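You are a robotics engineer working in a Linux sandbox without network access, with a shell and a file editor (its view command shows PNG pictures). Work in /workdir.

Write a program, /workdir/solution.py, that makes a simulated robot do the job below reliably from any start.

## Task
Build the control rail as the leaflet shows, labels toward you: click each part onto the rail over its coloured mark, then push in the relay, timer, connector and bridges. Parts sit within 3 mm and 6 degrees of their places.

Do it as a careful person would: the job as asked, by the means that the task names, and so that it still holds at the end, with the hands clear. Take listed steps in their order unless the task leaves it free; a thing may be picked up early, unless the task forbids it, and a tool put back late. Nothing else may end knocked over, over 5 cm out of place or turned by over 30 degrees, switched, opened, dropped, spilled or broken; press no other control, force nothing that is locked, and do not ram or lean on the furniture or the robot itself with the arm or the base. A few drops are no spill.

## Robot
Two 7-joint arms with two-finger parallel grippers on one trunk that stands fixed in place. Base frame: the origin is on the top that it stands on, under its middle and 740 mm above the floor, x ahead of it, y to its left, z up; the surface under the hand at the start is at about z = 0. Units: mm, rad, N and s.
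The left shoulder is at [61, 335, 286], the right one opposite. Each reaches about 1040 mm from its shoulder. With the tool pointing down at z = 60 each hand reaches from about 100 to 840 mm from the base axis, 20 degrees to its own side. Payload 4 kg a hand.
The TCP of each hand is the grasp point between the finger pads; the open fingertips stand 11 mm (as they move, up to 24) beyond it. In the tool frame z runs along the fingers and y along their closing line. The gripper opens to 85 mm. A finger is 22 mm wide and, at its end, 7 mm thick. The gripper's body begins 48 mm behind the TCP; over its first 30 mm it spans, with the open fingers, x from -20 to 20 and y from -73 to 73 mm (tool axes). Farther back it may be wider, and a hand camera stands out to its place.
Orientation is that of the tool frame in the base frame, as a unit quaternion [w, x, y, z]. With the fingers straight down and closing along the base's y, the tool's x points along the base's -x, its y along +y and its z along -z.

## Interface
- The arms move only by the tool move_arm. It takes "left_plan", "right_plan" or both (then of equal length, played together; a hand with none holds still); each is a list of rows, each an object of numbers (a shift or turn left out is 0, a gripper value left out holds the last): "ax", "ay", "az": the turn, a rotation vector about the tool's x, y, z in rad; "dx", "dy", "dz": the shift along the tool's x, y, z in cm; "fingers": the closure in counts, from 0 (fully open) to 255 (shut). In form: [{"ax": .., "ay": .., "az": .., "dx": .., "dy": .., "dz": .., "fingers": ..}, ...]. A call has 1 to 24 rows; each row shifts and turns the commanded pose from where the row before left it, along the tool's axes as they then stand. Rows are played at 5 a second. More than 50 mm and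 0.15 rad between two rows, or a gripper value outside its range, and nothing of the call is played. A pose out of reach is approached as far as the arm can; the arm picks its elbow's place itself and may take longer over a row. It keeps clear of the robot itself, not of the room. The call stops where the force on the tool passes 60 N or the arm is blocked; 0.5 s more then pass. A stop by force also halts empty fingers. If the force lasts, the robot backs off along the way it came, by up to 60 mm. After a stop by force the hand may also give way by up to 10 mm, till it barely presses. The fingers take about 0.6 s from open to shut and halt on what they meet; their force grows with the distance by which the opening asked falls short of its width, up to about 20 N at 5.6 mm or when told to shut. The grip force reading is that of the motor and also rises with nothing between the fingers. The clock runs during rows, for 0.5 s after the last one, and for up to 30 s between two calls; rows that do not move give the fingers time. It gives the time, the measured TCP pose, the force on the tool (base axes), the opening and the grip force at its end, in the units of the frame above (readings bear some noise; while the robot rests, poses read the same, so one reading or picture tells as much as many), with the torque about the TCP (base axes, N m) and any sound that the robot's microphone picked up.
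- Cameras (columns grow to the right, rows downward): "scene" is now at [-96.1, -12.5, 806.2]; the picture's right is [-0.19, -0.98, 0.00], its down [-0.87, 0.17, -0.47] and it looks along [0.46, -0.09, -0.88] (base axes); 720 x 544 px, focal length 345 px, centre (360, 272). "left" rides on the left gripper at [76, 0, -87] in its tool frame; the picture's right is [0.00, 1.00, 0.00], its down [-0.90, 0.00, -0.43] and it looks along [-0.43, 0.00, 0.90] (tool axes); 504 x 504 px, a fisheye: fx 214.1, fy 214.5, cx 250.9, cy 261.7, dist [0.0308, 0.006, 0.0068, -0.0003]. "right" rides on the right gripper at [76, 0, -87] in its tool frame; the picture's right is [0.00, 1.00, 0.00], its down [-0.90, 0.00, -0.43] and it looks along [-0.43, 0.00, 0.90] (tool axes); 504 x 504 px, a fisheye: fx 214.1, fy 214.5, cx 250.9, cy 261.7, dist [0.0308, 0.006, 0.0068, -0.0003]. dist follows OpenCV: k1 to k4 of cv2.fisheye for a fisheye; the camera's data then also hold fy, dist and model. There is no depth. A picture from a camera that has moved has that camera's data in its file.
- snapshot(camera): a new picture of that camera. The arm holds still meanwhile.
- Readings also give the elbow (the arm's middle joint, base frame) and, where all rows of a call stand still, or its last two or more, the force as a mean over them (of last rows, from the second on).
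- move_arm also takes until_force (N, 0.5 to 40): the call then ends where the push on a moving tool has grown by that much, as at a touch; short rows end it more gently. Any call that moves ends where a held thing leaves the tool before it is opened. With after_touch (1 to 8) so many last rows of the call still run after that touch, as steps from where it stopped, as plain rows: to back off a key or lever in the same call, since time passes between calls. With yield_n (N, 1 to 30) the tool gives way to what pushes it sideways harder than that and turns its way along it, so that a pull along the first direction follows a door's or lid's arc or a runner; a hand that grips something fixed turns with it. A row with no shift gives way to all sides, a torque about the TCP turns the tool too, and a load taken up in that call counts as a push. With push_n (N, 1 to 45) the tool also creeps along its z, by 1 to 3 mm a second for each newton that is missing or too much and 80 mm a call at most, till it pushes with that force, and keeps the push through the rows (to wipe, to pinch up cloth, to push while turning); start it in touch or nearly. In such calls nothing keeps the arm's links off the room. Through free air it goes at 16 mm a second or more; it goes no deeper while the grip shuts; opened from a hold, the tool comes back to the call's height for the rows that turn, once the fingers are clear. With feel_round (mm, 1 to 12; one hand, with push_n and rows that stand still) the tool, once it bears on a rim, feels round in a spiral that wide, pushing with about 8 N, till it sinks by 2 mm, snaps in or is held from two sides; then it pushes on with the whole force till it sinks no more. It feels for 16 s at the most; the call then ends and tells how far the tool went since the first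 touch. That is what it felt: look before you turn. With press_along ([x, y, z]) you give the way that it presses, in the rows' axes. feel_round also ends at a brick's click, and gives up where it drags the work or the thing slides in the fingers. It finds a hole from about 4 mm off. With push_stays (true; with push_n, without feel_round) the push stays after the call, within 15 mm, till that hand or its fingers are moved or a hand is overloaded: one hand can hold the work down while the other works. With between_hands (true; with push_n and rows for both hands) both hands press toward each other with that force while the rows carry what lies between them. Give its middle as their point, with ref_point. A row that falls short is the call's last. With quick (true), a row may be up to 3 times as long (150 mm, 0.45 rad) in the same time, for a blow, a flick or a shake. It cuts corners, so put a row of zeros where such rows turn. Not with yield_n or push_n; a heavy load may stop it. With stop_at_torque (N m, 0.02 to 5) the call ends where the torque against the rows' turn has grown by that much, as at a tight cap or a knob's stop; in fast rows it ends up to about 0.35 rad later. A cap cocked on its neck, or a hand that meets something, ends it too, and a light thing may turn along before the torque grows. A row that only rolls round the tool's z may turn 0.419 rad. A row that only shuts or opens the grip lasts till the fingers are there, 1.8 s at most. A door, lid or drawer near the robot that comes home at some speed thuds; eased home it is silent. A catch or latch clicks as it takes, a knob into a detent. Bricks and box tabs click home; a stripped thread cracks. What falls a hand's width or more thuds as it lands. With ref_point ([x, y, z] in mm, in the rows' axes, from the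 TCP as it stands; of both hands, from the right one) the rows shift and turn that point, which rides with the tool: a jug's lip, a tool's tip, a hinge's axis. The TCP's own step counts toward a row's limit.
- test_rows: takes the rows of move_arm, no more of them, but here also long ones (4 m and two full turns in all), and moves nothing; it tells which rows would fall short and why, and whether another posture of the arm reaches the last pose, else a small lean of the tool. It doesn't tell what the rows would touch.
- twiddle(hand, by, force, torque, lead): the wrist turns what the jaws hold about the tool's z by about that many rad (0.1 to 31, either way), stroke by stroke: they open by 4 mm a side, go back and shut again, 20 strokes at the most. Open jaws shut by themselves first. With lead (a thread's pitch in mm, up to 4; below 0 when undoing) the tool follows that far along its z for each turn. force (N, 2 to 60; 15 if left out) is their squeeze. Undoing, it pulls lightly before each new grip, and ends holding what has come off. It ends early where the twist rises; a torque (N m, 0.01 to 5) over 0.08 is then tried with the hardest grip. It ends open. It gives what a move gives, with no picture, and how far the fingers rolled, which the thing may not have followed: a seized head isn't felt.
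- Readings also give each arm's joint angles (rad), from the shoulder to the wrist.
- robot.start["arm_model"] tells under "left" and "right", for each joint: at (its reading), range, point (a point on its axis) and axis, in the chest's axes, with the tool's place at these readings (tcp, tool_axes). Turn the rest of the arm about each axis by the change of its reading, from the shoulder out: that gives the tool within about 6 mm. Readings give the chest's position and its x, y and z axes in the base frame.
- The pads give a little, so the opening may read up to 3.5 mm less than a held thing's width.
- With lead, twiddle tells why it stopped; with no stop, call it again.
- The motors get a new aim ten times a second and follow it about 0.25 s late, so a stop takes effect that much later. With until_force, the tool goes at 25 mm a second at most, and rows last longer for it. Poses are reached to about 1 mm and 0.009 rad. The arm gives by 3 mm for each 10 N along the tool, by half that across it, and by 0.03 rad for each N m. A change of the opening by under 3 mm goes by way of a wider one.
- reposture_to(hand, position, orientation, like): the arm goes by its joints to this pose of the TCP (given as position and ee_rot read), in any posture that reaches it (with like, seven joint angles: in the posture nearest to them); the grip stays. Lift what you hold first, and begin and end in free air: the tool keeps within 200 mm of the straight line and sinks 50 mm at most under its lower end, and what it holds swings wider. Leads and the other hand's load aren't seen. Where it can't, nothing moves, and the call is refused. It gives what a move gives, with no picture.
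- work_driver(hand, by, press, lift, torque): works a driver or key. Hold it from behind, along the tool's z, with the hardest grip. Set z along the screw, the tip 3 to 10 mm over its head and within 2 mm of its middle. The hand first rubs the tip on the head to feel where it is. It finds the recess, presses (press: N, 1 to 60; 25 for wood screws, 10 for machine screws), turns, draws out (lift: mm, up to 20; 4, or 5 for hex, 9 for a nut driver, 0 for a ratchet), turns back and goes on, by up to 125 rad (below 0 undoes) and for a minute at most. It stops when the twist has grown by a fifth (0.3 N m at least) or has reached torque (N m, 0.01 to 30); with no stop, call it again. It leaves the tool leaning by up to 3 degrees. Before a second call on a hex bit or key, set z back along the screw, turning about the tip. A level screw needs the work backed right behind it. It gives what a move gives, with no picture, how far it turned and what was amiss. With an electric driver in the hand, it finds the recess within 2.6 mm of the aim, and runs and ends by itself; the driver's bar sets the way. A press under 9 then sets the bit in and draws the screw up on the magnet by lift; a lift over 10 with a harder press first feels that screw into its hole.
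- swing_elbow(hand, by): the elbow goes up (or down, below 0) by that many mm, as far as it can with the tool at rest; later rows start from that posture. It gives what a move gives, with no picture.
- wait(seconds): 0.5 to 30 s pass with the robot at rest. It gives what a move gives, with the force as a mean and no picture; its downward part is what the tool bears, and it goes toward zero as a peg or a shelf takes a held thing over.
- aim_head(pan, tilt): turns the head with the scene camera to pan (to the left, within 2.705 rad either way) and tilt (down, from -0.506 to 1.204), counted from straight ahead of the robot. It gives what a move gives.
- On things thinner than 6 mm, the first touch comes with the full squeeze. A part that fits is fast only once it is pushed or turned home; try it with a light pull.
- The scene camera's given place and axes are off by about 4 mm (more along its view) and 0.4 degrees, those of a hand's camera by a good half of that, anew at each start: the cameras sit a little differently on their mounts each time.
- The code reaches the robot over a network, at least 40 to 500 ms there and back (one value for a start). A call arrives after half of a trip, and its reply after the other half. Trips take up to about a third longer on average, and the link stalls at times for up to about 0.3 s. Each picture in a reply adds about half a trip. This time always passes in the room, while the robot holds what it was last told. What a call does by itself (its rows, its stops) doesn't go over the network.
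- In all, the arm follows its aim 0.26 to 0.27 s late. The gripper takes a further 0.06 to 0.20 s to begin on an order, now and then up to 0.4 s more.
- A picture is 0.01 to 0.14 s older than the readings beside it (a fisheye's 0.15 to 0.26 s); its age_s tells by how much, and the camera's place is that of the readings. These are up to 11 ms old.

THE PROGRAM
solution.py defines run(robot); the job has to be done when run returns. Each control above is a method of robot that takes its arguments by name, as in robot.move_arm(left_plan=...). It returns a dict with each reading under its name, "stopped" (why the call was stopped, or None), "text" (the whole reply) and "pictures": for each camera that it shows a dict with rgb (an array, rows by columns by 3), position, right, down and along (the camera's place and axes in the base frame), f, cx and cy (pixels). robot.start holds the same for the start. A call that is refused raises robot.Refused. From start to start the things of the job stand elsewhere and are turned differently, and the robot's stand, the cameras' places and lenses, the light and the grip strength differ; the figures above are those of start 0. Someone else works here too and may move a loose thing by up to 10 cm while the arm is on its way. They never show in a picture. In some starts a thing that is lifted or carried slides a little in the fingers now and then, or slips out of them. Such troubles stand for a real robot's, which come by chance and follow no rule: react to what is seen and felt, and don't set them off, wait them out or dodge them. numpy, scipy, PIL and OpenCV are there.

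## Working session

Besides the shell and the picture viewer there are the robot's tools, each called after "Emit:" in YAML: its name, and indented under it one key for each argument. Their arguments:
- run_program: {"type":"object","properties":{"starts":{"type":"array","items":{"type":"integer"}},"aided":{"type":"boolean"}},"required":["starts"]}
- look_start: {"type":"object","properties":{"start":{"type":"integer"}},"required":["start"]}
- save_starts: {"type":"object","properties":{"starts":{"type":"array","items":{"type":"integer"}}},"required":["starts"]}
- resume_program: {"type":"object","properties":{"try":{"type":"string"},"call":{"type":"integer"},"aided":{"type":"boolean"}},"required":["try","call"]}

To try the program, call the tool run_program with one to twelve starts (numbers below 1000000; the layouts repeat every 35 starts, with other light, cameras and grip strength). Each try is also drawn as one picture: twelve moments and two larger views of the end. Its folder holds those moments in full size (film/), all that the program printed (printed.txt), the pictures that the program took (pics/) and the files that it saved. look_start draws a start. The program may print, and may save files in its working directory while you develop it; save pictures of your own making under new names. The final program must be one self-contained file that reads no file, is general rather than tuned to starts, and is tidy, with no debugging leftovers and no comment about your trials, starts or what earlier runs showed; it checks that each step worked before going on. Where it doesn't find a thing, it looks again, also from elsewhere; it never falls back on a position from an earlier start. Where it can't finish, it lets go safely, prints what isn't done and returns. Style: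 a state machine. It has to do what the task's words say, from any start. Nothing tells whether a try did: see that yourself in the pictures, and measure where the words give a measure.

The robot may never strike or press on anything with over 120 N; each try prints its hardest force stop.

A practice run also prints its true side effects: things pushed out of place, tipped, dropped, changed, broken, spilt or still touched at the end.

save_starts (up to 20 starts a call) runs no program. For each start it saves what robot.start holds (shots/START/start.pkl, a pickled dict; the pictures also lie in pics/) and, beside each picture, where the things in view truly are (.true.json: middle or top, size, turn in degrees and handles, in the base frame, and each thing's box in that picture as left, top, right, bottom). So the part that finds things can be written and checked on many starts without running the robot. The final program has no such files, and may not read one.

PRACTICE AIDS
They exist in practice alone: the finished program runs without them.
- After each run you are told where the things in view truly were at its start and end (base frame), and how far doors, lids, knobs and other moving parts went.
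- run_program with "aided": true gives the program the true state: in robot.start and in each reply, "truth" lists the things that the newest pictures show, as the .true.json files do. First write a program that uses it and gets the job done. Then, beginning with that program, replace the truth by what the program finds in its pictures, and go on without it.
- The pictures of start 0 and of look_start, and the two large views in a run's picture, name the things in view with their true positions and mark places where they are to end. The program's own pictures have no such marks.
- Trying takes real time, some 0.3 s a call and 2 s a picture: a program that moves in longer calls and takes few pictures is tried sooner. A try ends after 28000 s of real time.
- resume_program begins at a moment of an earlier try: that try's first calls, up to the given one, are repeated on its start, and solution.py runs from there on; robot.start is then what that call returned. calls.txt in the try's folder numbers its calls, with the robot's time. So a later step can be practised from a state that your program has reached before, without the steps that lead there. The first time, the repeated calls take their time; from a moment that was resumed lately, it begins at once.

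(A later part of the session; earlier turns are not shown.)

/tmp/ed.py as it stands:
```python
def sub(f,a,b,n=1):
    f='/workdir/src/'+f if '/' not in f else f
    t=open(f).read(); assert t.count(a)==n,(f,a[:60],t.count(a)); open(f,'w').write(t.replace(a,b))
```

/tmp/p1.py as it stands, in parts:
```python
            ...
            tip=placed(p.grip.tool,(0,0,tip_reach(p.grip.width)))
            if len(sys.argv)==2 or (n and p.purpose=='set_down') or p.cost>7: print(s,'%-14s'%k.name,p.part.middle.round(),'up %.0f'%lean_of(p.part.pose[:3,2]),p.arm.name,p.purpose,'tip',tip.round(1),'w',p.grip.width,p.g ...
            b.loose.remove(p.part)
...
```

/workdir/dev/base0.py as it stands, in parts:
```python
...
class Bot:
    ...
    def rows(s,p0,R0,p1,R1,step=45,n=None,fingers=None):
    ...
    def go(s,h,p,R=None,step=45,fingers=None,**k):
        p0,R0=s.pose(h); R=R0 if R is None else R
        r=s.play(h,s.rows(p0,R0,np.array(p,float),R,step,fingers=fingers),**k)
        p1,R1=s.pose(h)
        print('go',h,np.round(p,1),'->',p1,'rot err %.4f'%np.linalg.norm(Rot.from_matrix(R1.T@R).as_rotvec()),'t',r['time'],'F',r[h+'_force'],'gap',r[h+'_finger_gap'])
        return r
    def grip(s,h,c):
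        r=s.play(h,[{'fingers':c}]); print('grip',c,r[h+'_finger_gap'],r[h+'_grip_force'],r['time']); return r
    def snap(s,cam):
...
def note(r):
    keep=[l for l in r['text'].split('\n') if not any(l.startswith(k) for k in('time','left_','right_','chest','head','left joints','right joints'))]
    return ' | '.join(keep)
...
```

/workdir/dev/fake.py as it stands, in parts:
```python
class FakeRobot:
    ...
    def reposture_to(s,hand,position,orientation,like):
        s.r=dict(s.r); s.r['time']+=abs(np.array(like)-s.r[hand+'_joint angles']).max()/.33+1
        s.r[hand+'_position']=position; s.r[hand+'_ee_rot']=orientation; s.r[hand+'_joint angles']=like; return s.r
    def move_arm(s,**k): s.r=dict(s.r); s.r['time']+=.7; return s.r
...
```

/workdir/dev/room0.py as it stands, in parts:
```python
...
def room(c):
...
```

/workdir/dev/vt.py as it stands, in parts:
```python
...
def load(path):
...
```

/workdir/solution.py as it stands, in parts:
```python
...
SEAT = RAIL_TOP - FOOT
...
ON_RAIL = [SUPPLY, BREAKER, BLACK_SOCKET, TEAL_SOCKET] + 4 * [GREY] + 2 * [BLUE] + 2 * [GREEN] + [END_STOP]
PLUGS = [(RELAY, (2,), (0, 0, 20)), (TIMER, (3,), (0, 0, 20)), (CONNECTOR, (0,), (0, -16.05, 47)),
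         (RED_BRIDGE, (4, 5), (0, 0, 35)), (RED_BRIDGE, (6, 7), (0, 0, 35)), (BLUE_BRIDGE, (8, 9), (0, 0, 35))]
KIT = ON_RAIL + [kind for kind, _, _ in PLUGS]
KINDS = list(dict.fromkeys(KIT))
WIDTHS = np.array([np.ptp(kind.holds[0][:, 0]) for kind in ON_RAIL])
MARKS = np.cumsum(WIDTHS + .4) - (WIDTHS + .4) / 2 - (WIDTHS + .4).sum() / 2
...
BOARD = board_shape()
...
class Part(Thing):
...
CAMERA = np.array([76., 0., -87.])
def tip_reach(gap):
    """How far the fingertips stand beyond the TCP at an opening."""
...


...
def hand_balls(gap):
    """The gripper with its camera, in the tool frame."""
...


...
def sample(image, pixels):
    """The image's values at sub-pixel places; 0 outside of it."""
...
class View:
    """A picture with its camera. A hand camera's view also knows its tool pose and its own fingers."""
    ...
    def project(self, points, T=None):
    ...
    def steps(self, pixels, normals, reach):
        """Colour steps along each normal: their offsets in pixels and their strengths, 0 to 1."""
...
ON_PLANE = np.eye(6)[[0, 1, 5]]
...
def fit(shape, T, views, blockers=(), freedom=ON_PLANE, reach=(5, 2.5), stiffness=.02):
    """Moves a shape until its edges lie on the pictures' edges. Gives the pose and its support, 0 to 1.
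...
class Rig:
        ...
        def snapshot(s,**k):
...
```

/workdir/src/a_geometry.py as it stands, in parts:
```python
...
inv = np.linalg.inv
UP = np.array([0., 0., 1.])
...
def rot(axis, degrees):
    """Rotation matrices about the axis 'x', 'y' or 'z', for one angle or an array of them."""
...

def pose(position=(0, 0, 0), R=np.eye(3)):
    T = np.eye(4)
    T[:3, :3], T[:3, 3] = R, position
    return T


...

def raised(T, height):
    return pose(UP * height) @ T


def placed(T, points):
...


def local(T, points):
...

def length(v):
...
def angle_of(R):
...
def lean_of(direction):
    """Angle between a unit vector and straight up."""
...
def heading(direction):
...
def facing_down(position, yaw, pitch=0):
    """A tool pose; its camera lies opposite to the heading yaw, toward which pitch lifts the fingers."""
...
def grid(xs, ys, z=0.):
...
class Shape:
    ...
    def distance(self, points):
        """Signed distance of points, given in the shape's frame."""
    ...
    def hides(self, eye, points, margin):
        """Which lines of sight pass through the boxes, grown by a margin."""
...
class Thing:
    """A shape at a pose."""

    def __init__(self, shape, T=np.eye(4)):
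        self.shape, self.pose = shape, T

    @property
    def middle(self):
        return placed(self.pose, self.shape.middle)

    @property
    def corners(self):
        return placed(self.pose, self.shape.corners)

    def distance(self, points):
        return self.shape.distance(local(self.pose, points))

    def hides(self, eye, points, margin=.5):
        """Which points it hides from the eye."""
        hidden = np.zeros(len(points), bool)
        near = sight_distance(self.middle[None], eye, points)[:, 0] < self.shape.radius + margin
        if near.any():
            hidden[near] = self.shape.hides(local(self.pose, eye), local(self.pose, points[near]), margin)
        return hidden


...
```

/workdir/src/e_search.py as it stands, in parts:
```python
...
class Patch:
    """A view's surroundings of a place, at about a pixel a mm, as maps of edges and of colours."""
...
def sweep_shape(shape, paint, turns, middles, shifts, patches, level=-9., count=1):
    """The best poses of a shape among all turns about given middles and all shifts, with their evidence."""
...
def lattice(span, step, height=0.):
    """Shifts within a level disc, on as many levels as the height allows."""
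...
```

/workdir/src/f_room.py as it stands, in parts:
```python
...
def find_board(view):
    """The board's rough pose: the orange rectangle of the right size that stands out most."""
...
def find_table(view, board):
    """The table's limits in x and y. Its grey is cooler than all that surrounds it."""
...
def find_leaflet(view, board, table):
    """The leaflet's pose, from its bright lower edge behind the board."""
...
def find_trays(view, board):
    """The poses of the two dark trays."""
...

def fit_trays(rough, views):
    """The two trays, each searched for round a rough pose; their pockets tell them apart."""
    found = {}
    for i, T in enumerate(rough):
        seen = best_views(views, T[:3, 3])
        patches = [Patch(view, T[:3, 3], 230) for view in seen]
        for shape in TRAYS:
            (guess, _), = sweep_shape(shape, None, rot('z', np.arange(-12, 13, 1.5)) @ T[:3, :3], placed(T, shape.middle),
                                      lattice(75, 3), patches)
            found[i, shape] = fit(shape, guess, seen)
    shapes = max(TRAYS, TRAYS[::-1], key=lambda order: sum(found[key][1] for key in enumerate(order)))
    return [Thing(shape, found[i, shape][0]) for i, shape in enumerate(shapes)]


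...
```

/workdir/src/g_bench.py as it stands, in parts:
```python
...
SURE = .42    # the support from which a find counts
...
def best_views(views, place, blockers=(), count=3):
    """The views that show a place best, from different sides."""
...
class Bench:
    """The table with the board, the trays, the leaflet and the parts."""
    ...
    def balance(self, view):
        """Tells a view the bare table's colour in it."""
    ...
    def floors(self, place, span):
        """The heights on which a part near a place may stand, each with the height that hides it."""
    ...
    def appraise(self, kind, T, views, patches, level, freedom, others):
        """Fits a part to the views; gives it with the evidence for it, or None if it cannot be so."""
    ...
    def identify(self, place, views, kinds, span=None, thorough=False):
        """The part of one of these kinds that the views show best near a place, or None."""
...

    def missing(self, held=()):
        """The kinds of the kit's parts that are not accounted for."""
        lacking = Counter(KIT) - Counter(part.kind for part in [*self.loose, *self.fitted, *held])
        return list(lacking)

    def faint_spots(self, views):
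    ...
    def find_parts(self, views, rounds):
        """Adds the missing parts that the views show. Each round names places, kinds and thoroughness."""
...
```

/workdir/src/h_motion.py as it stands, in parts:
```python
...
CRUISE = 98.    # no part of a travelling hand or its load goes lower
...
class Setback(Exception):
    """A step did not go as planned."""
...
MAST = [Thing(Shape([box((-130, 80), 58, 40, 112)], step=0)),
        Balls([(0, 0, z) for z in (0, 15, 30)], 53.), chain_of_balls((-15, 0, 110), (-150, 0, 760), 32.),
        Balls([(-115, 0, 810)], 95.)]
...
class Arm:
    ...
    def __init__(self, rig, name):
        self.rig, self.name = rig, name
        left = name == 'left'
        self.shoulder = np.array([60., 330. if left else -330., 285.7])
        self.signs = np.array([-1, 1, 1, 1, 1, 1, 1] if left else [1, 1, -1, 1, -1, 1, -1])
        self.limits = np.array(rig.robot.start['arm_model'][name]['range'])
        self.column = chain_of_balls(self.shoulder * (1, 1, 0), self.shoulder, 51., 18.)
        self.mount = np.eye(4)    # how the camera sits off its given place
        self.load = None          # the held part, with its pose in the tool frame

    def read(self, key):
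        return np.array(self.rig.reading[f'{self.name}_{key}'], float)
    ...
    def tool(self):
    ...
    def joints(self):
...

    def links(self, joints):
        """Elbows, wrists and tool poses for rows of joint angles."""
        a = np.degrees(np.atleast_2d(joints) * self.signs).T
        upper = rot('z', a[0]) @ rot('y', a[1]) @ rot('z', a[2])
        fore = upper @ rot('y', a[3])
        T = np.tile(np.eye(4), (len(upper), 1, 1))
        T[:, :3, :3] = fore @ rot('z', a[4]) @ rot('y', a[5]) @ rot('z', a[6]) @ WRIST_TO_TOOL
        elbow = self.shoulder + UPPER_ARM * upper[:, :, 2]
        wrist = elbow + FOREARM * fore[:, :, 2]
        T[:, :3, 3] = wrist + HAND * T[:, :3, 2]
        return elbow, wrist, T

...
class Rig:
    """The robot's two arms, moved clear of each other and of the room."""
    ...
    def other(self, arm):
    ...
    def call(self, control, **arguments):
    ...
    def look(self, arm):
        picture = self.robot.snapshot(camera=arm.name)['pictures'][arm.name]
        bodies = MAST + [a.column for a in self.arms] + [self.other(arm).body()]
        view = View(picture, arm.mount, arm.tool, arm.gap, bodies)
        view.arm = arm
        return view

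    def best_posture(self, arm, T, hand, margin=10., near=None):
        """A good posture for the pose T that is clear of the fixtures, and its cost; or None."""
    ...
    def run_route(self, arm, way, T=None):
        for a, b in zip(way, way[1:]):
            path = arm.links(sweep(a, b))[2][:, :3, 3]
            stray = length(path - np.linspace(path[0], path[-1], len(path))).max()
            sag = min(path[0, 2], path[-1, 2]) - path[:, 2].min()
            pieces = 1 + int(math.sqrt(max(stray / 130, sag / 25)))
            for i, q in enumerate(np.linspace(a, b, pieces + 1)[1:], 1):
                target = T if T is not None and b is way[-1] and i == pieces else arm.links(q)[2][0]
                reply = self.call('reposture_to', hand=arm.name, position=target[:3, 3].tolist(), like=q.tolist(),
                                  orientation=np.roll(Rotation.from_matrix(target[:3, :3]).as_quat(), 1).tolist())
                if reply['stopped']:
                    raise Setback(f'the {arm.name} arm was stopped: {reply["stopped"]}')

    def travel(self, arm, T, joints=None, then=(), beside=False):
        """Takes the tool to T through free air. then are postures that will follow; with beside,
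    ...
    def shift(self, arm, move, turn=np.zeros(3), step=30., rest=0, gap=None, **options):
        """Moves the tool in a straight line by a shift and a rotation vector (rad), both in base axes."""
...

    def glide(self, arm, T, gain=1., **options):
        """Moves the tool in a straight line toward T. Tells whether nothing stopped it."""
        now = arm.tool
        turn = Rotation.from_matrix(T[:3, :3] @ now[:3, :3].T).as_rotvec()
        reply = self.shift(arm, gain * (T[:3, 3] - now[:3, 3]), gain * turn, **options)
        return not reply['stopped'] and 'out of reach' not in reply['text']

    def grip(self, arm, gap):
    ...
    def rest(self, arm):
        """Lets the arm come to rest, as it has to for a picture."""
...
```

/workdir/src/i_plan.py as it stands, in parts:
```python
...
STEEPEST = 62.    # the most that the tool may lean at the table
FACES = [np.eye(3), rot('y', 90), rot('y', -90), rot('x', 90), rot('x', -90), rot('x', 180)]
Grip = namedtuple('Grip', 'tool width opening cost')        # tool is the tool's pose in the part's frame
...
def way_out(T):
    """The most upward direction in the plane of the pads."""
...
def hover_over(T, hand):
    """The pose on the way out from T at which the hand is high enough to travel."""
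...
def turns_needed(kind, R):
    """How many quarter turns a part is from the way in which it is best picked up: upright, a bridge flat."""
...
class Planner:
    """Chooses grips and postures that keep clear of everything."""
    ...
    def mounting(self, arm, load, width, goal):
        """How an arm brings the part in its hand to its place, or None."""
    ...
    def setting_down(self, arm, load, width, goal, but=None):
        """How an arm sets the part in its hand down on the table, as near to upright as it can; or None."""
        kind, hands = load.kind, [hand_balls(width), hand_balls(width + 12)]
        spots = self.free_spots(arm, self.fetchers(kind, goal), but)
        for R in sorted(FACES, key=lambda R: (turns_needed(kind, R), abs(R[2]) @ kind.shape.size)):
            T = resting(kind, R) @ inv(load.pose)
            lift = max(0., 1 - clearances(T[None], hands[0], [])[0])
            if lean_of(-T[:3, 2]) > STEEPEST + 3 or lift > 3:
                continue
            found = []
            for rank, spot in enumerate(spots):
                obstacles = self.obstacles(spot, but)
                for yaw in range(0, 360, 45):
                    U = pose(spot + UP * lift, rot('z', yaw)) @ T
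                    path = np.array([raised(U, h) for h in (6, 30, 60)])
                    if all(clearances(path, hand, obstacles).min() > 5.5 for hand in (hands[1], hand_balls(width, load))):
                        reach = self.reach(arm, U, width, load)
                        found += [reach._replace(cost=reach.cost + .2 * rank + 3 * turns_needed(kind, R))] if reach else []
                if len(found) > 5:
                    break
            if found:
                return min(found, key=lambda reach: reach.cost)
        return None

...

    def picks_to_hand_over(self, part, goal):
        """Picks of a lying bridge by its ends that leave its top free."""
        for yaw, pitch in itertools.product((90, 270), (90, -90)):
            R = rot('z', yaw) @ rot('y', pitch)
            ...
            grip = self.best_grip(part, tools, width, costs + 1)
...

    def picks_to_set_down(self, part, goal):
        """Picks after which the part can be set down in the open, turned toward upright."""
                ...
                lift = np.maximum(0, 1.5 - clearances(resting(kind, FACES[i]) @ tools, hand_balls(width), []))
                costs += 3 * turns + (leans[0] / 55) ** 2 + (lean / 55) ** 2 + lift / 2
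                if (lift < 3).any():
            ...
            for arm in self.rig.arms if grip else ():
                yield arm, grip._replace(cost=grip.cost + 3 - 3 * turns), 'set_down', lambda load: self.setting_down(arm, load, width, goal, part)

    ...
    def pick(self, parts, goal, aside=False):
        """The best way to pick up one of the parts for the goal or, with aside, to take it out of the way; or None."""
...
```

```bash
cd /workdir; python - <<'E'
exec(open('/tmp/ed.py').read())
sub('i_plan.py','3 * turns_needed(kind, R))]','TURN_COST * turns_needed(kind, R))]')
sub('i_plan.py','costs += 3 * turns +','costs += TURN_COST * turns +')
sub('i_plan.py','grip.cost + 3 - 3 * turns','grip.cost + 3 - TURN_COST * turns')
sub('i_plan.py','''FACES = [''','''TURN_COST = 8.    # the cost of each quarter turn that is left for another pick
FACES = [''')
sub('h_motion.py','''        self.load = None          # the held part, with its pose in the tool frame
''','''        self.load = None          # the held part, with its pose in the tool frame
        self.width = 0.           # its width between the pads
''')
sub('h_motion.py','''    def links(self, joints):''','''    @property
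    def holds(self):
        return self.load is not None and -4 < self.gap - self.width < 3

    @property
    def held(self):
        """The held part in the base frame."""
        return Part(self.load.kind, self.tool @ self.load.pose)

    def links(self, joints):''')
sub('h_motion.py','''    def glide(self, arm, T, gain=1., **options):
        """Moves the tool in a straight line toward T. Tells whether nothing stopped it."""
        now = arm.tool
        turn = Rotation.from_matrix(T[:3, :3] @ now[:3, :3].T).as_rotvec()
        reply = self.shift(arm, gain * (T[:3, 3] - now[:3, 3]), gain * turn, **options)
        return not reply['stopped'] and 'out of reach' not in reply['text']
''','''    def glide(self, arm, T, **options):
        """Moves the tool in a straight line to T."""
        reply = self.shift(arm, *offset(arm.tool, T), **options)
        if reply['stopped'] or length((T - arm.tool)[:3, 3]) > 8:
            raise Setback(f'the {arm.name} hand did not get to {T[:3, 3].round()}: {reply["stopped"] or "it fell short"}')

    def settle(self, arm, T, tolerance):
        """Corrects the tool's pose in small steps."""
        for _ in range(4):
            move, turn = offset(arm.tool, T)
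            if length(move) < tolerance and length(turn) < .015 * tolerance:
                break
            self.shift(arm, .8 * move, .8 * turn)
''')
sub('a_geometry.py','''def raised(T, height):''','''def offset(A, B):
    """The shift and the rotation vector (rad) that lead from one pose to another, in base axes."""
    return B[:3, 3] - A[:3, 3], Rotation.from_matrix(B[:3, :3] @ A[:3, :3].T).as_rotvec()


def raised(T, height):''')
sub('g_bench.py','''    def missing(self, held=()):
        """The kinds of the kit's parts that are not accounted for."""
        lacking = Counter(KIT) - Counter(part.kind for part in [*self.loose, *self.fitted, *held])
        return list(lacking)
''','''    def confirm(self, part, views):
        """Tells whether the views show a loose part about where it was, and corrects its pose."""
        others = [t for t in self.fixed + self.loose if t is not part and t.distance(part.middle[None])[0] < 130]
        patches = [Patch(view, part.middle, 70) for view in views]
        level = max(level for _, level in self.floors(part.middle, 0))
        (near, _), = sweep_shape(part.shape, part.kind.paint, rot('z', np.arange(-12, 13, 4)) @ part.pose[:3, :3], part.middle,
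                                 lattice(8, 1.3), patches, level)
        finds = [self.appraise(part.kind, T, views, patches, level, ON_PLANE, others) for T in (part.pose, near)]
        best = max(filter(None, finds), key=lambda found: found.score, default=None)
        if best is None or best.support < SURE - .04 or best.score < 20:
            return False
        part.pose, part.score, part.support = best.pose, best.score, best.support
        return True

    def move_board(self, T):
        for part in self.fitted:
            part.pose = T @ inv(self.board.pose) @ part.pose
        self.board.pose = T

    def review(self, views):
        """Brings what is known up to date with new views, where they show it."""
        seen = best_views(views, self.board.middle, self.tall[1:])
        if seen:
            T, support = fit(BOARD, self.board.pose, seen, self.fitted, reach=(8, 5, 2.5))
            guesses = [find_board(view) for view in seen if support < .55]
            finds = [fit(BOARD, guess, seen, reach=(8, 5, 2.5)) for guess in guesses if guess is not None]
            T, support = max(finds + [(T, support)], key=lambda found: found[1])
            self.move_board(T if support > .45 else self.board.pose)
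        for tray in self.trays:
            seen = best_views(views, tray.middle, self.tall[1:])
            T, support = fit(tray.shape, tray.pose, seen, self.loose, reach=(8, 5, 2.5))
            if len(seen) > 1 and support < .45:
                T, support = find_tray(tray.shape, tray.pose, seen, 110, 30)
            tray.pose = T if support > .45 else tray.pose
        for part in self.loose + self.leads:
            seen = best_views(views, part.middle, self.tall[1:])
            if len(seen) > 1 and (part in self.leads or not self.confirm(part, seen)):
                (self.leads if part in self.leads else self.loose).remove(part)

    def missing(self):
        """The kinds of the kit's parts that are not accounted for."""
        return list(Counter(KIT) - Counter(part.kind for part in self.loose + self.fitted))
''')
sub('f_room.py','''def fit_trays(rough, views):
    """The two trays, each searched for round a rough pose; their pockets tell them apart."""
    found = {}
    for i, T in enumerate(rough):
        seen = best_views(views, T[:3, 3])
        patches = [Patch(view, T[:3, 3], 230) for view in seen]
        for shape in TRAYS:
            (guess, _), = sweep_shape(shape, None, rot('z', np.arange(-12, 13, 1.5)) @ T[:3, :3], placed(T, shape.middle),
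                                      lattice(75, 3), patches)
            found[i, shape] = fit(shape, guess, seen)
''','''def find_tray(shape, T, views, span, turn):
    """A tray's pose within a span and a turn of T, and its support."""
    patches = [Patch(view, T[:3, 3], 155 + span) for view in views]
    (guess, _), = sweep_shape(shape, None, rot('z', np.arange(-turn, turn + 1, 1.5)) @ T[:3, :3], placed(T, shape.middle),
                              lattice(span, 3), patches)
    return fit(shape, guess, views)


def fit_trays(rough, views):
    """The two trays, each searched for round a rough pose; their pockets tell them apart."""
    found = {(i, shape): find_tray(shape, T, best_views(views, T[:3, 3]) or views[:1], 75, 12)
             for i, T in enumerate(rough) for shape in TRAYS}
''')
E
cat > src/j_look.py <<'E'


# -------------------------------------------------------------------------------------- looking

class Lookout:
    """Takes the hands' cameras to where they are needed, and measures with them."""

    def __init__(self, rig, bench):
        self.rig, self.bench = rig, bench
        self.field = None    # a view with open fingers, to tell what a camera would see

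    def look(self, arm):
        return self.bench.balance(self.rig.look(arm))

    def visit(self, arm, T):
        """The view from a tool pose, or None if the arm cannot get there."""
        try:
            if arm.gap < 80:
                self.rig.grip(arm, 85)
            self.rig.travel(arm, T)
            self.rig.rest(arm)
        except Setback:
            return None
        return self.look(arm)

    def calibrate(self, arm, twist):
        """Finds how an arm's camera sits, by looking at the board from three sides. Gives the views, or none."""
        board, views = self.bench.board, []
        side = heading(board.middle - arm.shoulder) + twist
        for turn in (90, 180, 270)[::1 if arm.joints[6] * arm.signs[6] > 0 else -1]:
            poses = [facing_down(board.pose[:3, 3] + UP * 112, side + turn + more) @ pose((-back, 0, 0))
                     for more in (0, 25, -25, 50, -50) for back in (45, 10, -40)]
            tries = (self.visit(arm, T) for T in poses if self.rig.best_posture(arm, T, hand_balls(85), 20))
            views += itertools.islice(filter(None, itertools.islice(tries, 3)), 1)
        guesses = [T for T in map(find_board, views) if T is not None]
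        if len(views) < 2 or not guesses:
            return []
        guess = pose(np.mean(guesses, 0)[:3, 3], Rotation.from_matrix(np.array(guesses)[:, :3, :3]).mean().as_matrix())
        mount, T, support = max((calibrate(views, start) for start in (guess, board.pose)), key=lambda found: found[2])
        if support < .68:
            return []
        arm.mount, board.pose, self.field = mount, T, views[0]
        for view in views:
            view.pose = view.given @ mount
        return views

    def viewpoints(self, cells, height, wanted, shift):
        """Arms with tool poses from which each of the cells is seen often enough."""
        rig, field = self.rig, self.field
        camera = inv(field.tool) @ field.given
        blockers = rig.room[1:] + MAST + [arm.column for arm in rig.arms]
        lo, hi = cells.min(0) - 70 + shift, cells.max(0) + 100
        options = []
        for eye in grid(np.arange(lo[0], hi[0], 80), np.arange(lo[1], hi[1], 80), height - CAMERA[2]).reshape(-1, 3):
            near = np.flatnonzero(length(cells - eye) < 1.4 * eye[2])
            for body in blockers:
                near = near[~body.hides(eye, cells[near])]
            for arm, turn in itertools.product(rig.arms, (90, 180, 270)):
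                T = facing_down(eye, heading(eye - arm.shoulder) + turn) @ pose(-CAMERA)
                if len(near) and 200 < length((T[:3, 3] - arm.shoulder)[:2]) < 680:
                    covered = near[sample(field.free, field.project(cells[near], T @ camera)) > 0]
                    worth = (1 if turn == 180 else .85) * (1 if eye[1] * arm.shoulder[1] > -1e4 else .7)
                    options.append((arm, T, covered, worth * (1.3 - .3 * length(cells[covered] - eye) / eye[2])))
        chosen, lacking = [], np.full(len(cells), wanted)
        while options:
            gains = [worth @ lacking[covered] for _, _, covered, worth in options]
            if max(gains) < 3:
                break
            arm, T, covered, _ = options.pop(int(np.argmax(gains)))
            if rig.best_posture(arm, T, hand_balls(85), 25):
                lacking[covered] = np.maximum(lacking[covered] - 1, 0)
                chosen.append((arm, T))
                options = [option for option in options if length((option[1] @ camera - T @ camera)[:3, 3]) > 50]
        return chosen

    def scan(self, place, radius, height, wanted=2, shift=0.):
        """Views of the table within a radius of a place."""
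        cells = self.bench.cells[3::7, 3::7] if radius > 100 else self.bench.cells[::3, ::3]
        cells = cells[(length((cells - place)[..., :2]) < radius) & (cells[..., 0] > -95)]
        for body in self.rig.room + MAST + [arm.column for arm in self.rig.arms]:
            cells = cells[body.distance(cells) > 5]
        views, plan = [], self.viewpoints(cells, height, wanted, shift) if len(cells) else []
        for arm in self.rig.arms[::-1]:
            poses = [T for other, T in plan if other is arm]
            while poses:
                ways = [abs(self.rig.best_posture(arm, T, hand_balls(85))[0] - arm.joints).max() for T in poses]
                views.append(self.visit(arm, poses.pop(int(np.argmin(ways)))))
        return list(filter(None, views))

    def follow_board(self, view, held=()):
        """Corrects the board's pose from a view."""
        bench = self.bench
        T, support = fit(BOARD, bench.board.pose, [view], [*bench.fitted, *bench.loose, *held], reach=(8, 5, 2.5, 2))
        if support < .5:
            raise Setback('the board is not where it was')
        bench.move_board(T)

    def follow_load(self, arm, view):
        """Corrects the pose of the held part from a view. Gives how far it has slid."""
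        part, (x, y, z) = arm.held, arm.tool[:3, :3].T
        freedom = np.array([[*x, 0, 0, 0], [*y, 0, 0, 0], [*z, 0, 0, 0], [0, 0, 0, *y]])
        turns = Rotation.from_rotvec(np.outer(np.radians(np.arange(-36, 37, 3)), y)).as_matrix() @ part.pose[:3, :3]
        (slid, _), = sweep_shape(part.shape, part.kind.paint, turns, part.middle, lattice(12, 1.)[:, :2] @ (x, z),
                                 [Patch(view, part.middle, 70)])
        finds = [fit(part.shape, T, [view], (), freedom, (4, 2.5, 2)) for T in (part.pose, slid)]
        T, support = finds[finds[1][1] > finds[0][1] + .05]
        if support < .3:
            raise Setback(f'the {part.kind.name} is not seen in the hand')
        arm.load = Part(part.kind, inv(arm.tool) @ T)
        return length(arm.held.corners - part.corners).max()
E
cat > src/k_job.py <<'E'


# ---------------------------------------------------------------------------- the state machine

def squeezed(part):
    """A part in the tool frame, once the pads have centred and squared it."""
    axis = part.pose[:3, abs(part.pose[1, :3]).argmax()]
    turn = Rotation.align_vectors([(0, math.copysign(1, axis[1]), 0)], [axis])[0].as_matrix()
    return Part(part.kind, pose(part.middle * (1, 0, 1), turn) @ pose(-part.middle) @ part.pose)


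class Job:
    """Each state is a method that returns the next one. A Setback leads to the state recover."""

    def __init__(self, robot):
        self.rig = Rig(robot)
        self.bench = self.lookout = self.planner = None
        self.rough_trays, self.views = [], []
        self.pick = self.arm = None     # the plan in progress and the arm at work
        self.lost_at = None             # where a part went missing
        self.setbacks = self.searches = 0

    def run(self):
        state = self.find_room
        while state:
            try:
                state = state()
            except Setback as setback:
                print(f'Setback: {setback}.')
                state = self.recover

    @property
    def step(self):
        return len(self.bench.fitted)

    @property
    def goal(self):
        """The pose that the present step's part is to have."""
        board, fitted, step = self.bench.board.pose, self.bench.fitted, self.step
        if step >= len(ON_RAIL):
            _, hosts, seat = PLUGS[step - len(ON_RAIL)]
            return board @ pose(np.mean([local(board, fitted[i].pose[:3, 3]) for i in hosts], 0) + seat)
        place = MARKS[step]
        if step:
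            beside = local(board, fitted[-1].pose[:3, 3])[0] + (WIDTHS[step - 1] + WIDTHS[step]) / 2
            bridged = any(hosts == (step - 1, step) for _, hosts, _ in PLUGS)
            place = beside + .3 if bridged else max(place, beside + .15)
        return board @ pose((place, 0, SEAT))

    def check_load(self, arm):
        if not arm.holds:
            raise Setback(f'the {arm.load.kind.name} is no longer in the hand')

    def withdraw(self, arm):
        """Takes a hand up to where it can travel."""
        hand, start = arm.hand(), arm.tool
        if (placed(start, hand.centres)[:, 2] - hand.radii).min() < CRUISE - 6:
            self.rig.glide(arm, pose(way_out(start) * 20) @ start, step=7)
            self.rig.glide(arm, hover_over(start, hand), step=20, rest=1)

    # ----- getting to know the bench

    def find_room(self):
        for aim in (None, (0, 1.1), (.35, 1.), (-.35, 1.2)):
            if aim:
                self.rig.call('aim_head', pan=aim[0], tilt=aim[1])
            view = View((self.rig.robot.snapshot(camera='scene') if aim else self.rig.robot.start)['pictures']['scene'])
            board = find_board(view)
            if board is not None:
                board, _ = fit(BOARD, board, [view])
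                table = find_table(view, board)
                self.bench = Bench(table, Thing(BOARD, board), [], find_leaflet(view, board, table))
                self.rough_trays, self.rig.room = find_trays(view, board), self.bench.tall
                self.lookout, self.planner = Lookout(self.rig, self.bench), Planner(self.rig, self.bench)
                return self.calibrate
        print('The board was not found.')
        return self.finish

    def calibrate(self):
        for arm in self.rig.arms:
            views = next(filter(None, (self.lookout.calibrate(arm, twist) for twist in (0, 20, -20, 40))), None)
            if not views:
                print(f'The {arm.name} camera could not be matched with the board.')
                return self.finish
            self.views += views
        return self.survey

    def survey(self):
        bench = self.bench
        views, self.views = self.views + self.lookout.scan(bench.board.middle, 600, 195.), []
        bench.trays = fit_trays(self.rough_trays, views)
        bench.find_parts([bench.balance(view) for view in views],
                         [(bench.spots, VIVID, False), (bench.spots, KINDS, False), (bench.pockets, KINDS, False),
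                          (bench.faint_spots, KINDS, False)])
        return self.plan

    def search(self):
        """Looks for the step's part: where it was lost, where something like it was seen, then everywhere."""
        bench, kind = self.bench, KIT[self.step]
        leads = [lead for lead in bench.leads if lead.kind is kind]
        if self.lost_at is not None:
            views, self.lost_at = self.lookout.scan(self.lost_at, 170, 170., 3), None
        elif leads:
            lead = max(leads, key=lambda part: part.score)
            bench.leads.remove(lead)
            views = self.lookout.scan(lead.middle, 45, 125., 3)
        elif self.searches < 3:
            self.searches += 1
            views = self.lookout.scan(bench.board.middle, 750, 215. - 25 * self.searches, shift=27. * self.searches)
        else:
            print(f'The {kind.name} was not found.')
            return self.finish
        bench.review(views)
        bench.find_parts(views, [(bench.spots, KINDS, False), (bench.spots, [kind], True), (bench.pockets, [kind], False),
                                 (bench.faint_spots, [kind], False), (bench.tops, [kind], False)])
        return self.plan

    # ----- fetching a part

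    def plan(self):
        if self.step == len(KIT):
            return self.finish
        kind, goal = KIT[self.step], self.goal
        parts = [part for part in self.bench.loose if part.kind is kind]
        if not parts:
            return self.search
        in_the_way = [part for part in self.bench.loose if Part(kind, goal).distance(part.corners).min() < 14]
        self.pick = self.planner.pick(in_the_way or parts, goal, aside=bool(in_the_way))
        if not self.pick:
            self.lost_at = (in_the_way or parts)[0].middle
            raise Setback(f'there is no way to pick up the {kind.name}')
        self.arm = self.pick.arm
        return self.approach

    def approach(self):
        """Goes over the part and makes sure that it is still there."""
        arm, part, reach = self.arm, self.pick.part, self.pick.reach
        self.planner.failed.append((arm, reach.tool))
        if arm.gap < 80:
            self.rig.grip(arm, 85)
        self.rig.travel(arm, reach.hover, reach.joints)
        self.rig.rest(arm)
        before = part.corners
        if not self.bench.confirm(part, [self.lookout.look(arm)]):
            self.bench.loose.remove(part)
            self.lost_at = part.middle
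            raise Setback(f'the {part.kind.name} is not where it was')
        if length(part.corners - before).max() > 5:
            self.planner.failed.pop()
            return self.plan
        return self.grasp

    def grasp(self):
        rig, arm, part, grip = self.rig, self.arm, self.pick.part, self.pick.grip
        T = part.pose @ grip.tool
        way = way_out(T)
        tips = placed(T, [(x, 0, tip_reach(grip.opening)) for x in (-11, 11)])
        clear = pose(way * ((part.corners @ way).max() - (tips @ way).min() + 7)) @ T
        self.lost_at = part.middle
        rig.glide(arm, clear, gap=grip.opening, until_force=8)
        rig.settle(arm, clear, 1.2)
        rig.glide(arm, pose(way * 3) @ T, step=3, until_force=6)
        rig.glide(arm, T)
        rig.settle(arm, T, .7)
        rig.grip(arm, 0)
        if not -4 < arm.gap - grip.width < 3:
            raise Setback(f'the fingers closed to {arm.gap:.0f} mm on the {part.kind.name}')
        self.bench.loose.remove(part)
        arm.load, arm.width = squeezed(Part(part.kind, inv(arm.tool) @ part.pose)), grip.width
        self.lookout.follow_load(arm, self.lookout.look(arm))
        self.withdraw(arm)
        self.check_load(arm)
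        self.lost_at = None
        self.planner.failed.pop()
        return getattr(self, self.pick.purpose)

    def set_down(self):
        """Stands the held part on a free spot, from where it can be picked up better."""
        rig, arm, bench = self.rig, self.arm, self.bench
        reach = self.planner.setting_down(arm, arm.load, arm.width, self.goal)
        if not reach:
            raise Setback(f'there is no way to set the {arm.load.kind.name} down')
        self.planner.failed.append((arm, reach.tool))
        rig.travel(arm, reach.hover, reach.joints)
        rig.rest(arm)
        self.check_load(arm)
        if self.lookout.follow_load(arm, self.lookout.look(arm)) > 4:
            self.planner.failed.pop()
            return self.set_down
        rig.glide(arm, raised(reach.tool, 9), until_force=6)
        rig.settle(arm, raised(reach.tool, 7), 1.)
        rig.shift(arm, -12 * UP, step=1.2, until_force=2.5)
        self.check_load(arm)
        self.planner.failed.pop()
        part = arm.held
        rig.grip(arm, arm.width + 12)
        arm.load, self.lost_at = None, part.middle
        self.withdraw(arm)
        rig.grip(arm, 85)
        found = bench.identify(part.middle, [self.lookout.look(arm)], [part.kind], thorough=True)
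        if found and found.support > SURE:
            bench.loose.append(found)
            self.lost_at = None
        return self.plan

    def hand_over(self):
        """Passes a bridge to the other hand, which takes it by its flat faces."""
        rig, giver, taker = self.rig, self.arm, self.rig.other(self.arm)
        meeting = self.planner.meeting(giver, giver.load, giver.width)
        if not meeting:
            raise Setback('there is no place to hand the bridge over')
        offer, take = meeting
        grip = inv(offer.tool @ giver.load.pose) @ take.tool
        self.planner.failed.append((giver, offer.tool))
        rig.travel(giver, offer.tool, offer.joints)
        rig.grip(taker, 26)
        rig.travel(taker, take.hover, take.joints, beside=True)
        self.check_load(giver)
        if self.lookout.follow_load(giver, self.lookout.look(giver)) > 4:
            raise Setback('the bridge has slid in the hand')
        T = giver.held.pose @ grip
        rig.glide(taker, T @ pose((0, 0, -16)), until_force=6)
        rig.settle(taker, T @ pose((0, 0, -14)), .7)
        self.lookout.look(taker)
        rig.glide(taker, T @ pose((0, 0, -2)), step=3, until_force=4)
        rig.glide(taker, T)
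        rig.settle(taker, T, .5)
        rig.grip(taker, 0)
        taker.load, taker.width = squeezed(Part(giver.load.kind, inv(taker.tool) @ giver.held.pose)), 9.
        if not taker.holds:
            taker.load = None
            raise Setback('the other hand missed the bridge')
        rig.grip(giver, giver.width + 16)
        giver.load, self.arm = None, taker
        rig.glide(giver, giver.tool @ pose((0, 0, -25)), step=8, rest=1)
        self.lookout.look(giver)
        rig.glide(giver, giver.tool @ pose((0, 0, -70)))
        self.check_load(taker)
        self.planner.failed.pop()
        return self.carry

    # ----- fitting a part

    def sight(self):
        """Measures the held part and the board. Gives the tool pose that seats the part."""
        arm = self.arm
        self.check_load(arm)
        view = self.lookout.look(arm)
        self.lookout.follow_load(arm, view)
        self.lookout.follow_board(view, [arm.held])
        return min((self.goal @ twin @ inv(arm.load.pose) for twin in arm.load.kind.twins),
                   key=lambda T: angle_of(inv(arm.tool) @ T))

    def carry(self):
        arm = self.arm
        reach = self.planner.mounting(arm, arm.load, arm.width, self.goal)
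        if not reach:
            return self.set_down
        self.planner.failed.append((arm, reach.tool))
        self.rig.travel(arm, reach.hover, reach.joints)
        self.rig.rest(arm)
        self.planner.failed.pop()
        self.seated = self.sight()
        move, turn = offset(reach.tool, self.seated)
        return self.carry if length(move) > 4 or length(turn) > .07 else self.insert

    def press(self, T, limit):
        """Lowers the tool onto the line through T in small steps. Tells whether the part snapped, and the push."""
        rig, arm = self.rig, self.arm
        rig.shift(arm, np.zeros(3), rest=2)
        free, push = arm.read('force')[2], 0.
        for _ in range(30):
            move, turn = offset(arm.tool, T)
            reply = rig.shift(arm, move * (1, 1, 0) * (push < 2) - 2 * UP, turn * (push < 2) * .7, rest=2)
            push = arm.read('force')[2] - free
            if 'heard' in reply['text'] or reply['stopped'] or push > limit or move[2] > 4:
                break
        return 'heard' in reply['text'], push

    def insert(self):
        rig, arm = self.rig, self.arm
        on_rail = self.step < len(ON_RAIL)
        along = self.bench.board.pose[:3, 0]
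        clear = 13 if on_rail else 20
        rig.glide(arm, pose(along * 5 * on_rail + UP * (clear + 3)) @ self.seated, until_force=6, rest=1)
        T = self.sight()
        rig.glide(arm, pose(along * .8 * on_rail + UP * clear) @ T)
        snapped, push = self.press(T, 18)
        height = (arm.tool - T)[2, 3]
        print(KIT[self.step].name, arm.name, snapped, round(push, 1), (arm.tool - T)[:3, 3].round(1))
        if not snapped and height > 2.5:
            raise Setback(f'the {arm.load.kind.name} did not go in')
        rig.shift(arm, UP * max(push - 2, 0) / 2.5)
        part = Part(arm.load.kind, self.goal)
        rig.grip(arm, arm.width + 6)
        arm.load = None
        self.bench.fitted.append(part)
        self.withdraw(arm)
        return self.verify

    def verify(self):
        bench, part = self.bench, self.bench.fitted[-1]
        self.rig.grip(self.arm, 85)
        view = self.lookout.look(self.arm)
        self.lookout.follow_board(view)
        T, support = fit(part.shape, part.pose, [view], bench.fitted[:-1], reach=(4, 2.5, 2))
        print('   verify', local(part.pose, T[:3, 3]).round(2), round(heading((inv(part.pose) @ T)[:3, 0]), 1), round(support, 2))
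        if support > .4:
            part.pose = T
        self.setbacks = self.searches = 0
        self.planner.failed = []
        return self.plan

    # ----- setbacks and the end

    def recover(self):
        self.setbacks += 1
        if self.bench is None or self.setbacks > 10:
            return self.finish
        for arm in self.rig.arms:
            if arm.load and not arm.holds:
                self.lost_at, arm.load = arm.tool[:3, 3], None
            if not arm.load and arm.read('grip_force') > 5:
                self.rig.grip(arm, arm.gap + 10)
            self.withdraw(arm)
        holders = [arm for arm in self.rig.arms if arm.load]
        if holders:
            self.arm = holders[0]
            return self.set_down
        return self.plan if self.lost_at is None else self.search

    def finish(self):
        undone = KIT[self.step:] if self.bench else KIT
        print('Not done: ' + ', '.join(kind.name for kind in undone) + '.' if undone else 'The control rail is built.')


def run(robot):
    Job(robot).run()
E
cat > dev/shim.py <<'E'


# ---- dev shim
import pickle, os, time, traceback
np.set_printoptions(precision=2,suppress=True,linewidth=200)
LOG=open('log.txt','w',buffering=1); ST=dict(n=0,v=0,state='',job=None,truth=None)
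def note(r):
    return ' | '.join(l for l in r['text'].split('\n') if not l.startswith(('time','left_','right_','chest','head','left joints','right joints')))
def log(*a): print(*a,file=LOG)
class Rb:
    def __init__(s,r): s.r=r; s.start=r.start; s.Refused=r.Refused
    def __getattr__(s,k):
        def f(**kw):
            try: r=getattr(s.r,k)(**kw)
            except s.Refused as e: log('   REFUSED',k,kw.get('hand'),np.round(kw.get('position',0)),e); ST['n']+=1; raise
            ST['n']+=1
            if r.get('truth'): ST['truth']=r['truth']
            if k!='snapshot':
                h=kw.get('hand') or ('left' if 'left_plan' in kw else 'right'); rows=kw.get(h+'_plan')
                d='' if not rows else '%dx[%s]'%(len(rows),' '.join('%.1f'%(10*sum(x.get(c,0) for x in rows)) for c in('dx','dy','dz')))+(' f%d'%rows[0]['fingers'] if 'fingers' in rows[0] else '')
                log('   %d %.0fs'%(ST['n'],r['time']),k[:4],h[0],d,{a:b for a,b in kw.items() if a not in('hand','position','like','orientation',h+'_plan')} or '',np.array(r[h+'_position']),'F',np.array(r[h+'_force']),'g',r[h+'_finger_gap'],r[h+'_grip_force'],note(r)[:160])
            return r
        return f
def dump(t): return dict(kind=t.kind.name,pose=t.pose,score=t.score,support=t.support)
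def state_of(j):
    b=j.bench
    return dict(table=b.table,leaflet=b.leaflet,board=b.board.pose,trays=[(TRAYS.index(t.shape),t.pose) for t in b.trays],loose=[dump(p) for p in b.loose],fitted=[dump(p) for p in b.fitted],leads=[dump(p) for p in b.leads],
        arms={a.name:dict(mount=a.mount,load=a.load and dump(a.load),width=a.width,tool=a.tool,joints=a.joints,gap=a.gap) for a in j.rig.arms},arm=j.arm and j.arm.name,lost_at=j.lost_at)
_look=Rig.look
def look(s,arm):
    v=_look(s,arm); j=ST['job']; ST['v']+=1
    log('   view',ST['v'],arm.name)
    pickle.dump(dict(jpg=cv2.imencode('.png',v.rgb)[1],given=v.given,pose=v.pose,focal=v.focal,centre=v.centre,lens=v.lens,tool=v.tool,gap=v.gap,arm=arm.name,other=v.bodies[-1].centres,other_r=v.bodies[-1].radii,truth=ST['truth'],state=ST['state'],job=state_of(j),call=ST['n']),open('v%03d.pkl'%ST['v'],'wb'))
    return v
Rig.look=look
def load_state(j,d):
    K={k.name:k for k in KINDS}
    def mk(x):
        p=Part(K[x['kind']],x['pose']); p.score,p.support=x['score'],x['support']; return p
    b=j.bench=Bench(d['table'],Thing(BOARD,d['board']),[Thing(TRAYS[k],T) for k,T in d['trays']],d['leaflet'])
    b.loose,b.fitted,b.leads=[[mk(x) for x in d[k]] for k in('loose','fitted','leads')]
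    j.rig.room=b.tall; j.lookout,j.planner=Lookout(j.rig,b),Planner(j.rig,b); j.lost_at=d['lost_at']
    for a in j.rig.arms:
        x=d['arms'][a.name]; a.mount=x['mount']; a.load=x['load'] and mk(x['load']); a.width=x['width']
        if d['arm']==a.name: j.arm=a
RESUME=None
def run(robot):
    t0=time.process_time(); rb=Rb(robot)
    if RESUME:
        d=pickle.load(open(RESUME,'rb')); rb.start=dict(robot.start); rb.start.setdefault('arm_model',d['arm_model'])
    j=ST['job']=Job(rb); state=j.find_room
    if RESUME:
        load_state(j,d); j.lookout.field=d['field']; state=getattr(j,d['next']); ST['n']=d['call']
    while state:
        ST['state']=state.__name__
        log(state.__name__, KIT[j.step].name if j.bench and j.step<19 else '','cpu %.0f'%(time.process_time()-t0))
        if state.__name__=='grasp':
            p=j.pick; log('   PICK',p.part.middle.round(),'up %.0f'%lean_of(p.part.pose[:3,2]),p.arm.name,p.purpose,'tip',placed(p.grip.tool,(0,0,tip_reach(p.grip.width))).round(1),'w',p.grip.width,p.grip.opening,'lean %.0f'%lean_of(-p.reach.tool[:3,2]),'cost %.1f'%p.cost,'seen %.2f %.0f'%(p.part.support,p.part.score))
        if state.__name__ in('plan','carry','hand_over','set_down','search'):
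            import copy; f=copy.copy(j.lookout.field); f.arm=None; f.bodies=[]; f.__class__=View
            try: pickle.dump(dict(state_of(j),next=state.__name__,call=ST['n'],arm_model=rb.start['arm_model'],field=None),open('s%04d.pkl'%ST['n'],'wb'))
            except Exception as e: log('nosave',e)
        try: state=state()
        except Setback as e: print('Setback (%s, call %d, view %d): %s'%(ST['state'],ST['n'],ST['v'],e)); log('SETBACK',e); state=j.recover
        if RESUME and j.lookout.field is None and not any(a.load for a in j.rig.arms) and j.rig.arms[0].gap>80: j.lookout.field=_look(j.rig,j.rig.arms[0])
    print('sim %.0f s, cpu %.0f s, calls %d, views %d'%(j.rig.reading['time'],time.process_time()-t0,ST['n'],ST['v']))
E
cat > dev/mk.sh <<'E'
#!/bin/bash
# mk.sh [dev|final] [resume file]
cd /workdir
if [ "$1" = final ]; then cat src/[a-y]_*.py > solution.py; else cat src/[a-y]_*.py dev/shim.py $EXTRA > solution.py; fi
if [ -n "$2" ]; then sed -i "s#^RESUME=None#RESUME='$2'#" solution.py; fi
python -c "import ast;ast.parse(open('/workdir/solution.py').read())" && python -m pyflakes solution.py 2>/dev/null
E
chmod +x dev/mk.sh; dev/mk.sh dev; python /tmp/p1.py 30 | tail -1
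```

```text
30 total 57s ['power', 'grey ', 'blue ', 'green', 'relay', 'red b', 'red b', 'blue ']
```

Emit:
run_program:
  starts: [0]
  aided: true

```text
start 0: the program ran to its end; ended at 2356 s after 1376 calls; force stops 0; side effects: none; picture: runs/011_start0/film.png
truly, at the start (base frame, mm): red bridge middle [204.0, 44.0, 5.0], turned 40.0 degrees; red bridge middle [221.0, -127.0, 5.0], turned -22.0 degrees; blue bridge middle [297.0, 101.0, 5.0], turned -19.0 degrees; power supply middle [559.0, -338.0, 28.0], turned 161.0 degrees; circuit breaker middle [210.0, -528.0, 32.0], turned -61.0 degrees; black relay socket middle [525.0, -505.0, 14.0], turned 105.0 degrees; teal timer socket middle [435.0, -514.0, 14.0], turned 66.0 degrees; grey rail terminal middle [410.0, 74.0, 23.0], turned -44.0 degrees; grey rail terminal middle [418.0, 0.0, 23.0], turned 57.0 degrees; grey rail terminal middle [58.0, 147.0, 23.0], turned 50.0 degrees; grey rail terminal middle [517.0, 315.0, 23.0], turned -43.0 degrees; blue rail terminal middle [459.0, -74.0, 23.0], turned -11.0 degrees; blue rail terminal middle [431.0, 367.0, 23.0], turned 151.0 degrees; green rail terminal middle [328.0, 405.0, 23.0], turned 170.0 degrees; green rail terminal middle [166.0, 227.0, 23.0], turned -102.0 degrees; end stop middle [549.0, 191.0, 19.0], turned 48.0 degrees
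truly, at the end (base frame, mm): red bridge middle [310.0, -81.0, 62.0], turned 90.0 degrees; red bridge middle [310.0, -106.0, 62.0], turned -90.0 degrees; blue bridge middle [297.0, 101.0, 5.0], turned -19.0 degrees; power supply middle [310.0, 14.0, 42.0], turned -90.0 degrees; circuit breaker middle [310.0, -15.0, 45.0], turned -90.0 degrees; black relay socket middle [310.0, -36.0, 28.0], turned 90.0 degrees; teal timer socket middle [310.0, -58.0, 28.0], turned 90.0 degrees; grey rail terminal middle [310.0, -88.0, 37.0], turned -90.0 degrees; grey rail terminal middle [310.0, -75.0, 37.0], turned 90.0 degrees; grey rail terminal middle [310.0, -100.0, 37.0], turned 90.0 degrees; grey rail terminal middle [310.0, -112.0, 37.0], turned 90.0 degrees; blue rail terminal middle [310.0, -125.0, 37.0], turned -91.0 degrees; blue rail terminal middle [310.0, -137.0, 37.0], turned 90.0 degrees; green rail terminal middle [310.0, -162.0, 37.0], turned 90.0 degrees; green rail terminal middle [310.0, -150.0, 37.0], turned -90.0 degrees; end stop middle [310.0, -173.0, 33.0], turned 90.0 degrees
.06 -0.  ] -0.2 0.58
timer right False 19.8 [0.8 0.6 3.5]
Setback (insert, call 697, view 117): the timer did not go in
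Setback (recover, call 698, view 117): the right hand did not get to [311. -53.  97.]: it fell short
Setback (set_down, call 787, view 132): reposture_to was refused: it found no way there; nothing moved
Setback (set_down, call 788, view 132): reposture_to was refused: it found no way there; nothing moved
Setback (set_down, call 842, view 141): reposture_to was refused: it found no way there; nothing moved
Setback (set_down, call 844, view 141): reposture_to was refused: it found no way there; nothing moved
Setback (set_down, call 845, view 141): reposture_to was refused: it found no way there; nothing moved
timer right False 23.4 [ 0.   0.5 14.4]
Setback (insert, call 892, view 148): the timer did not go in
Setback (recover, call 893, view 148): the right hand did not get to [310. -57. 103.]: it fell short
timer right True 6.7 [0.  1.1 1.4]
   verify [-0.52  0.17  0.  ] -0.6 0.53
connector left True 7.5 [0.6 0.  2.2]
   verify [0.1  0.27 0.  ] 1.7 0.48
Setback (hand_over, call 1000, view 164): the bridge has slid in the hand
red bridge left False 18.4 [ 0.6 -0.8 -0.6]
   verify [-0.99  0.36  0.  ] -1.4 0.63
Setback (hand_over, call 1118, view 182): the bridge has slid in the hand
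Setback (hand_over, call 1147, view 187): the bridge has slid in the hand
Setback (hand_over, call 1175, view 192): the bridge has slid in the hand
red bridge right False 21.1 [-0.2 -0.7 -1.8]
   verify [-0.67  0.39  0.  ] 0.0 0.64
Setback (plan, call 1254, view 204): there is no way to pick up the blue bridge
Setback (plan, call 1268, view 208): there is no way to pick up the blue bridge
Setback (plan, call 1280, view 212): there is no way to pick up the blue bridge
Setback (plan, call 1292, view 216): there is no way to pick up the blue bridge
Setback (plan, call 1304, view 220): there is no way to pick up the blue bridge
Setback (plan, call 1316, view 224): there is no way to pick up the blue bridge
Setback (plan, call 1328, view 228): there is no way to pick up the blue bridge
Setback (plan, call 1340, view 232): there is no way to pick up the blue bridge
Setback (plan, call 1352, view 236): there is no way to pick up the blue bridge
Setback (plan, call 1364, view 240): there is no way to pick up the blue bridge
Setback (plan, call 1376, view 244): there is no way to pick up the blue bridge
Not done: blue bridge.
sim 2356 s, cpu 203 s, calls 1376, views 244
```

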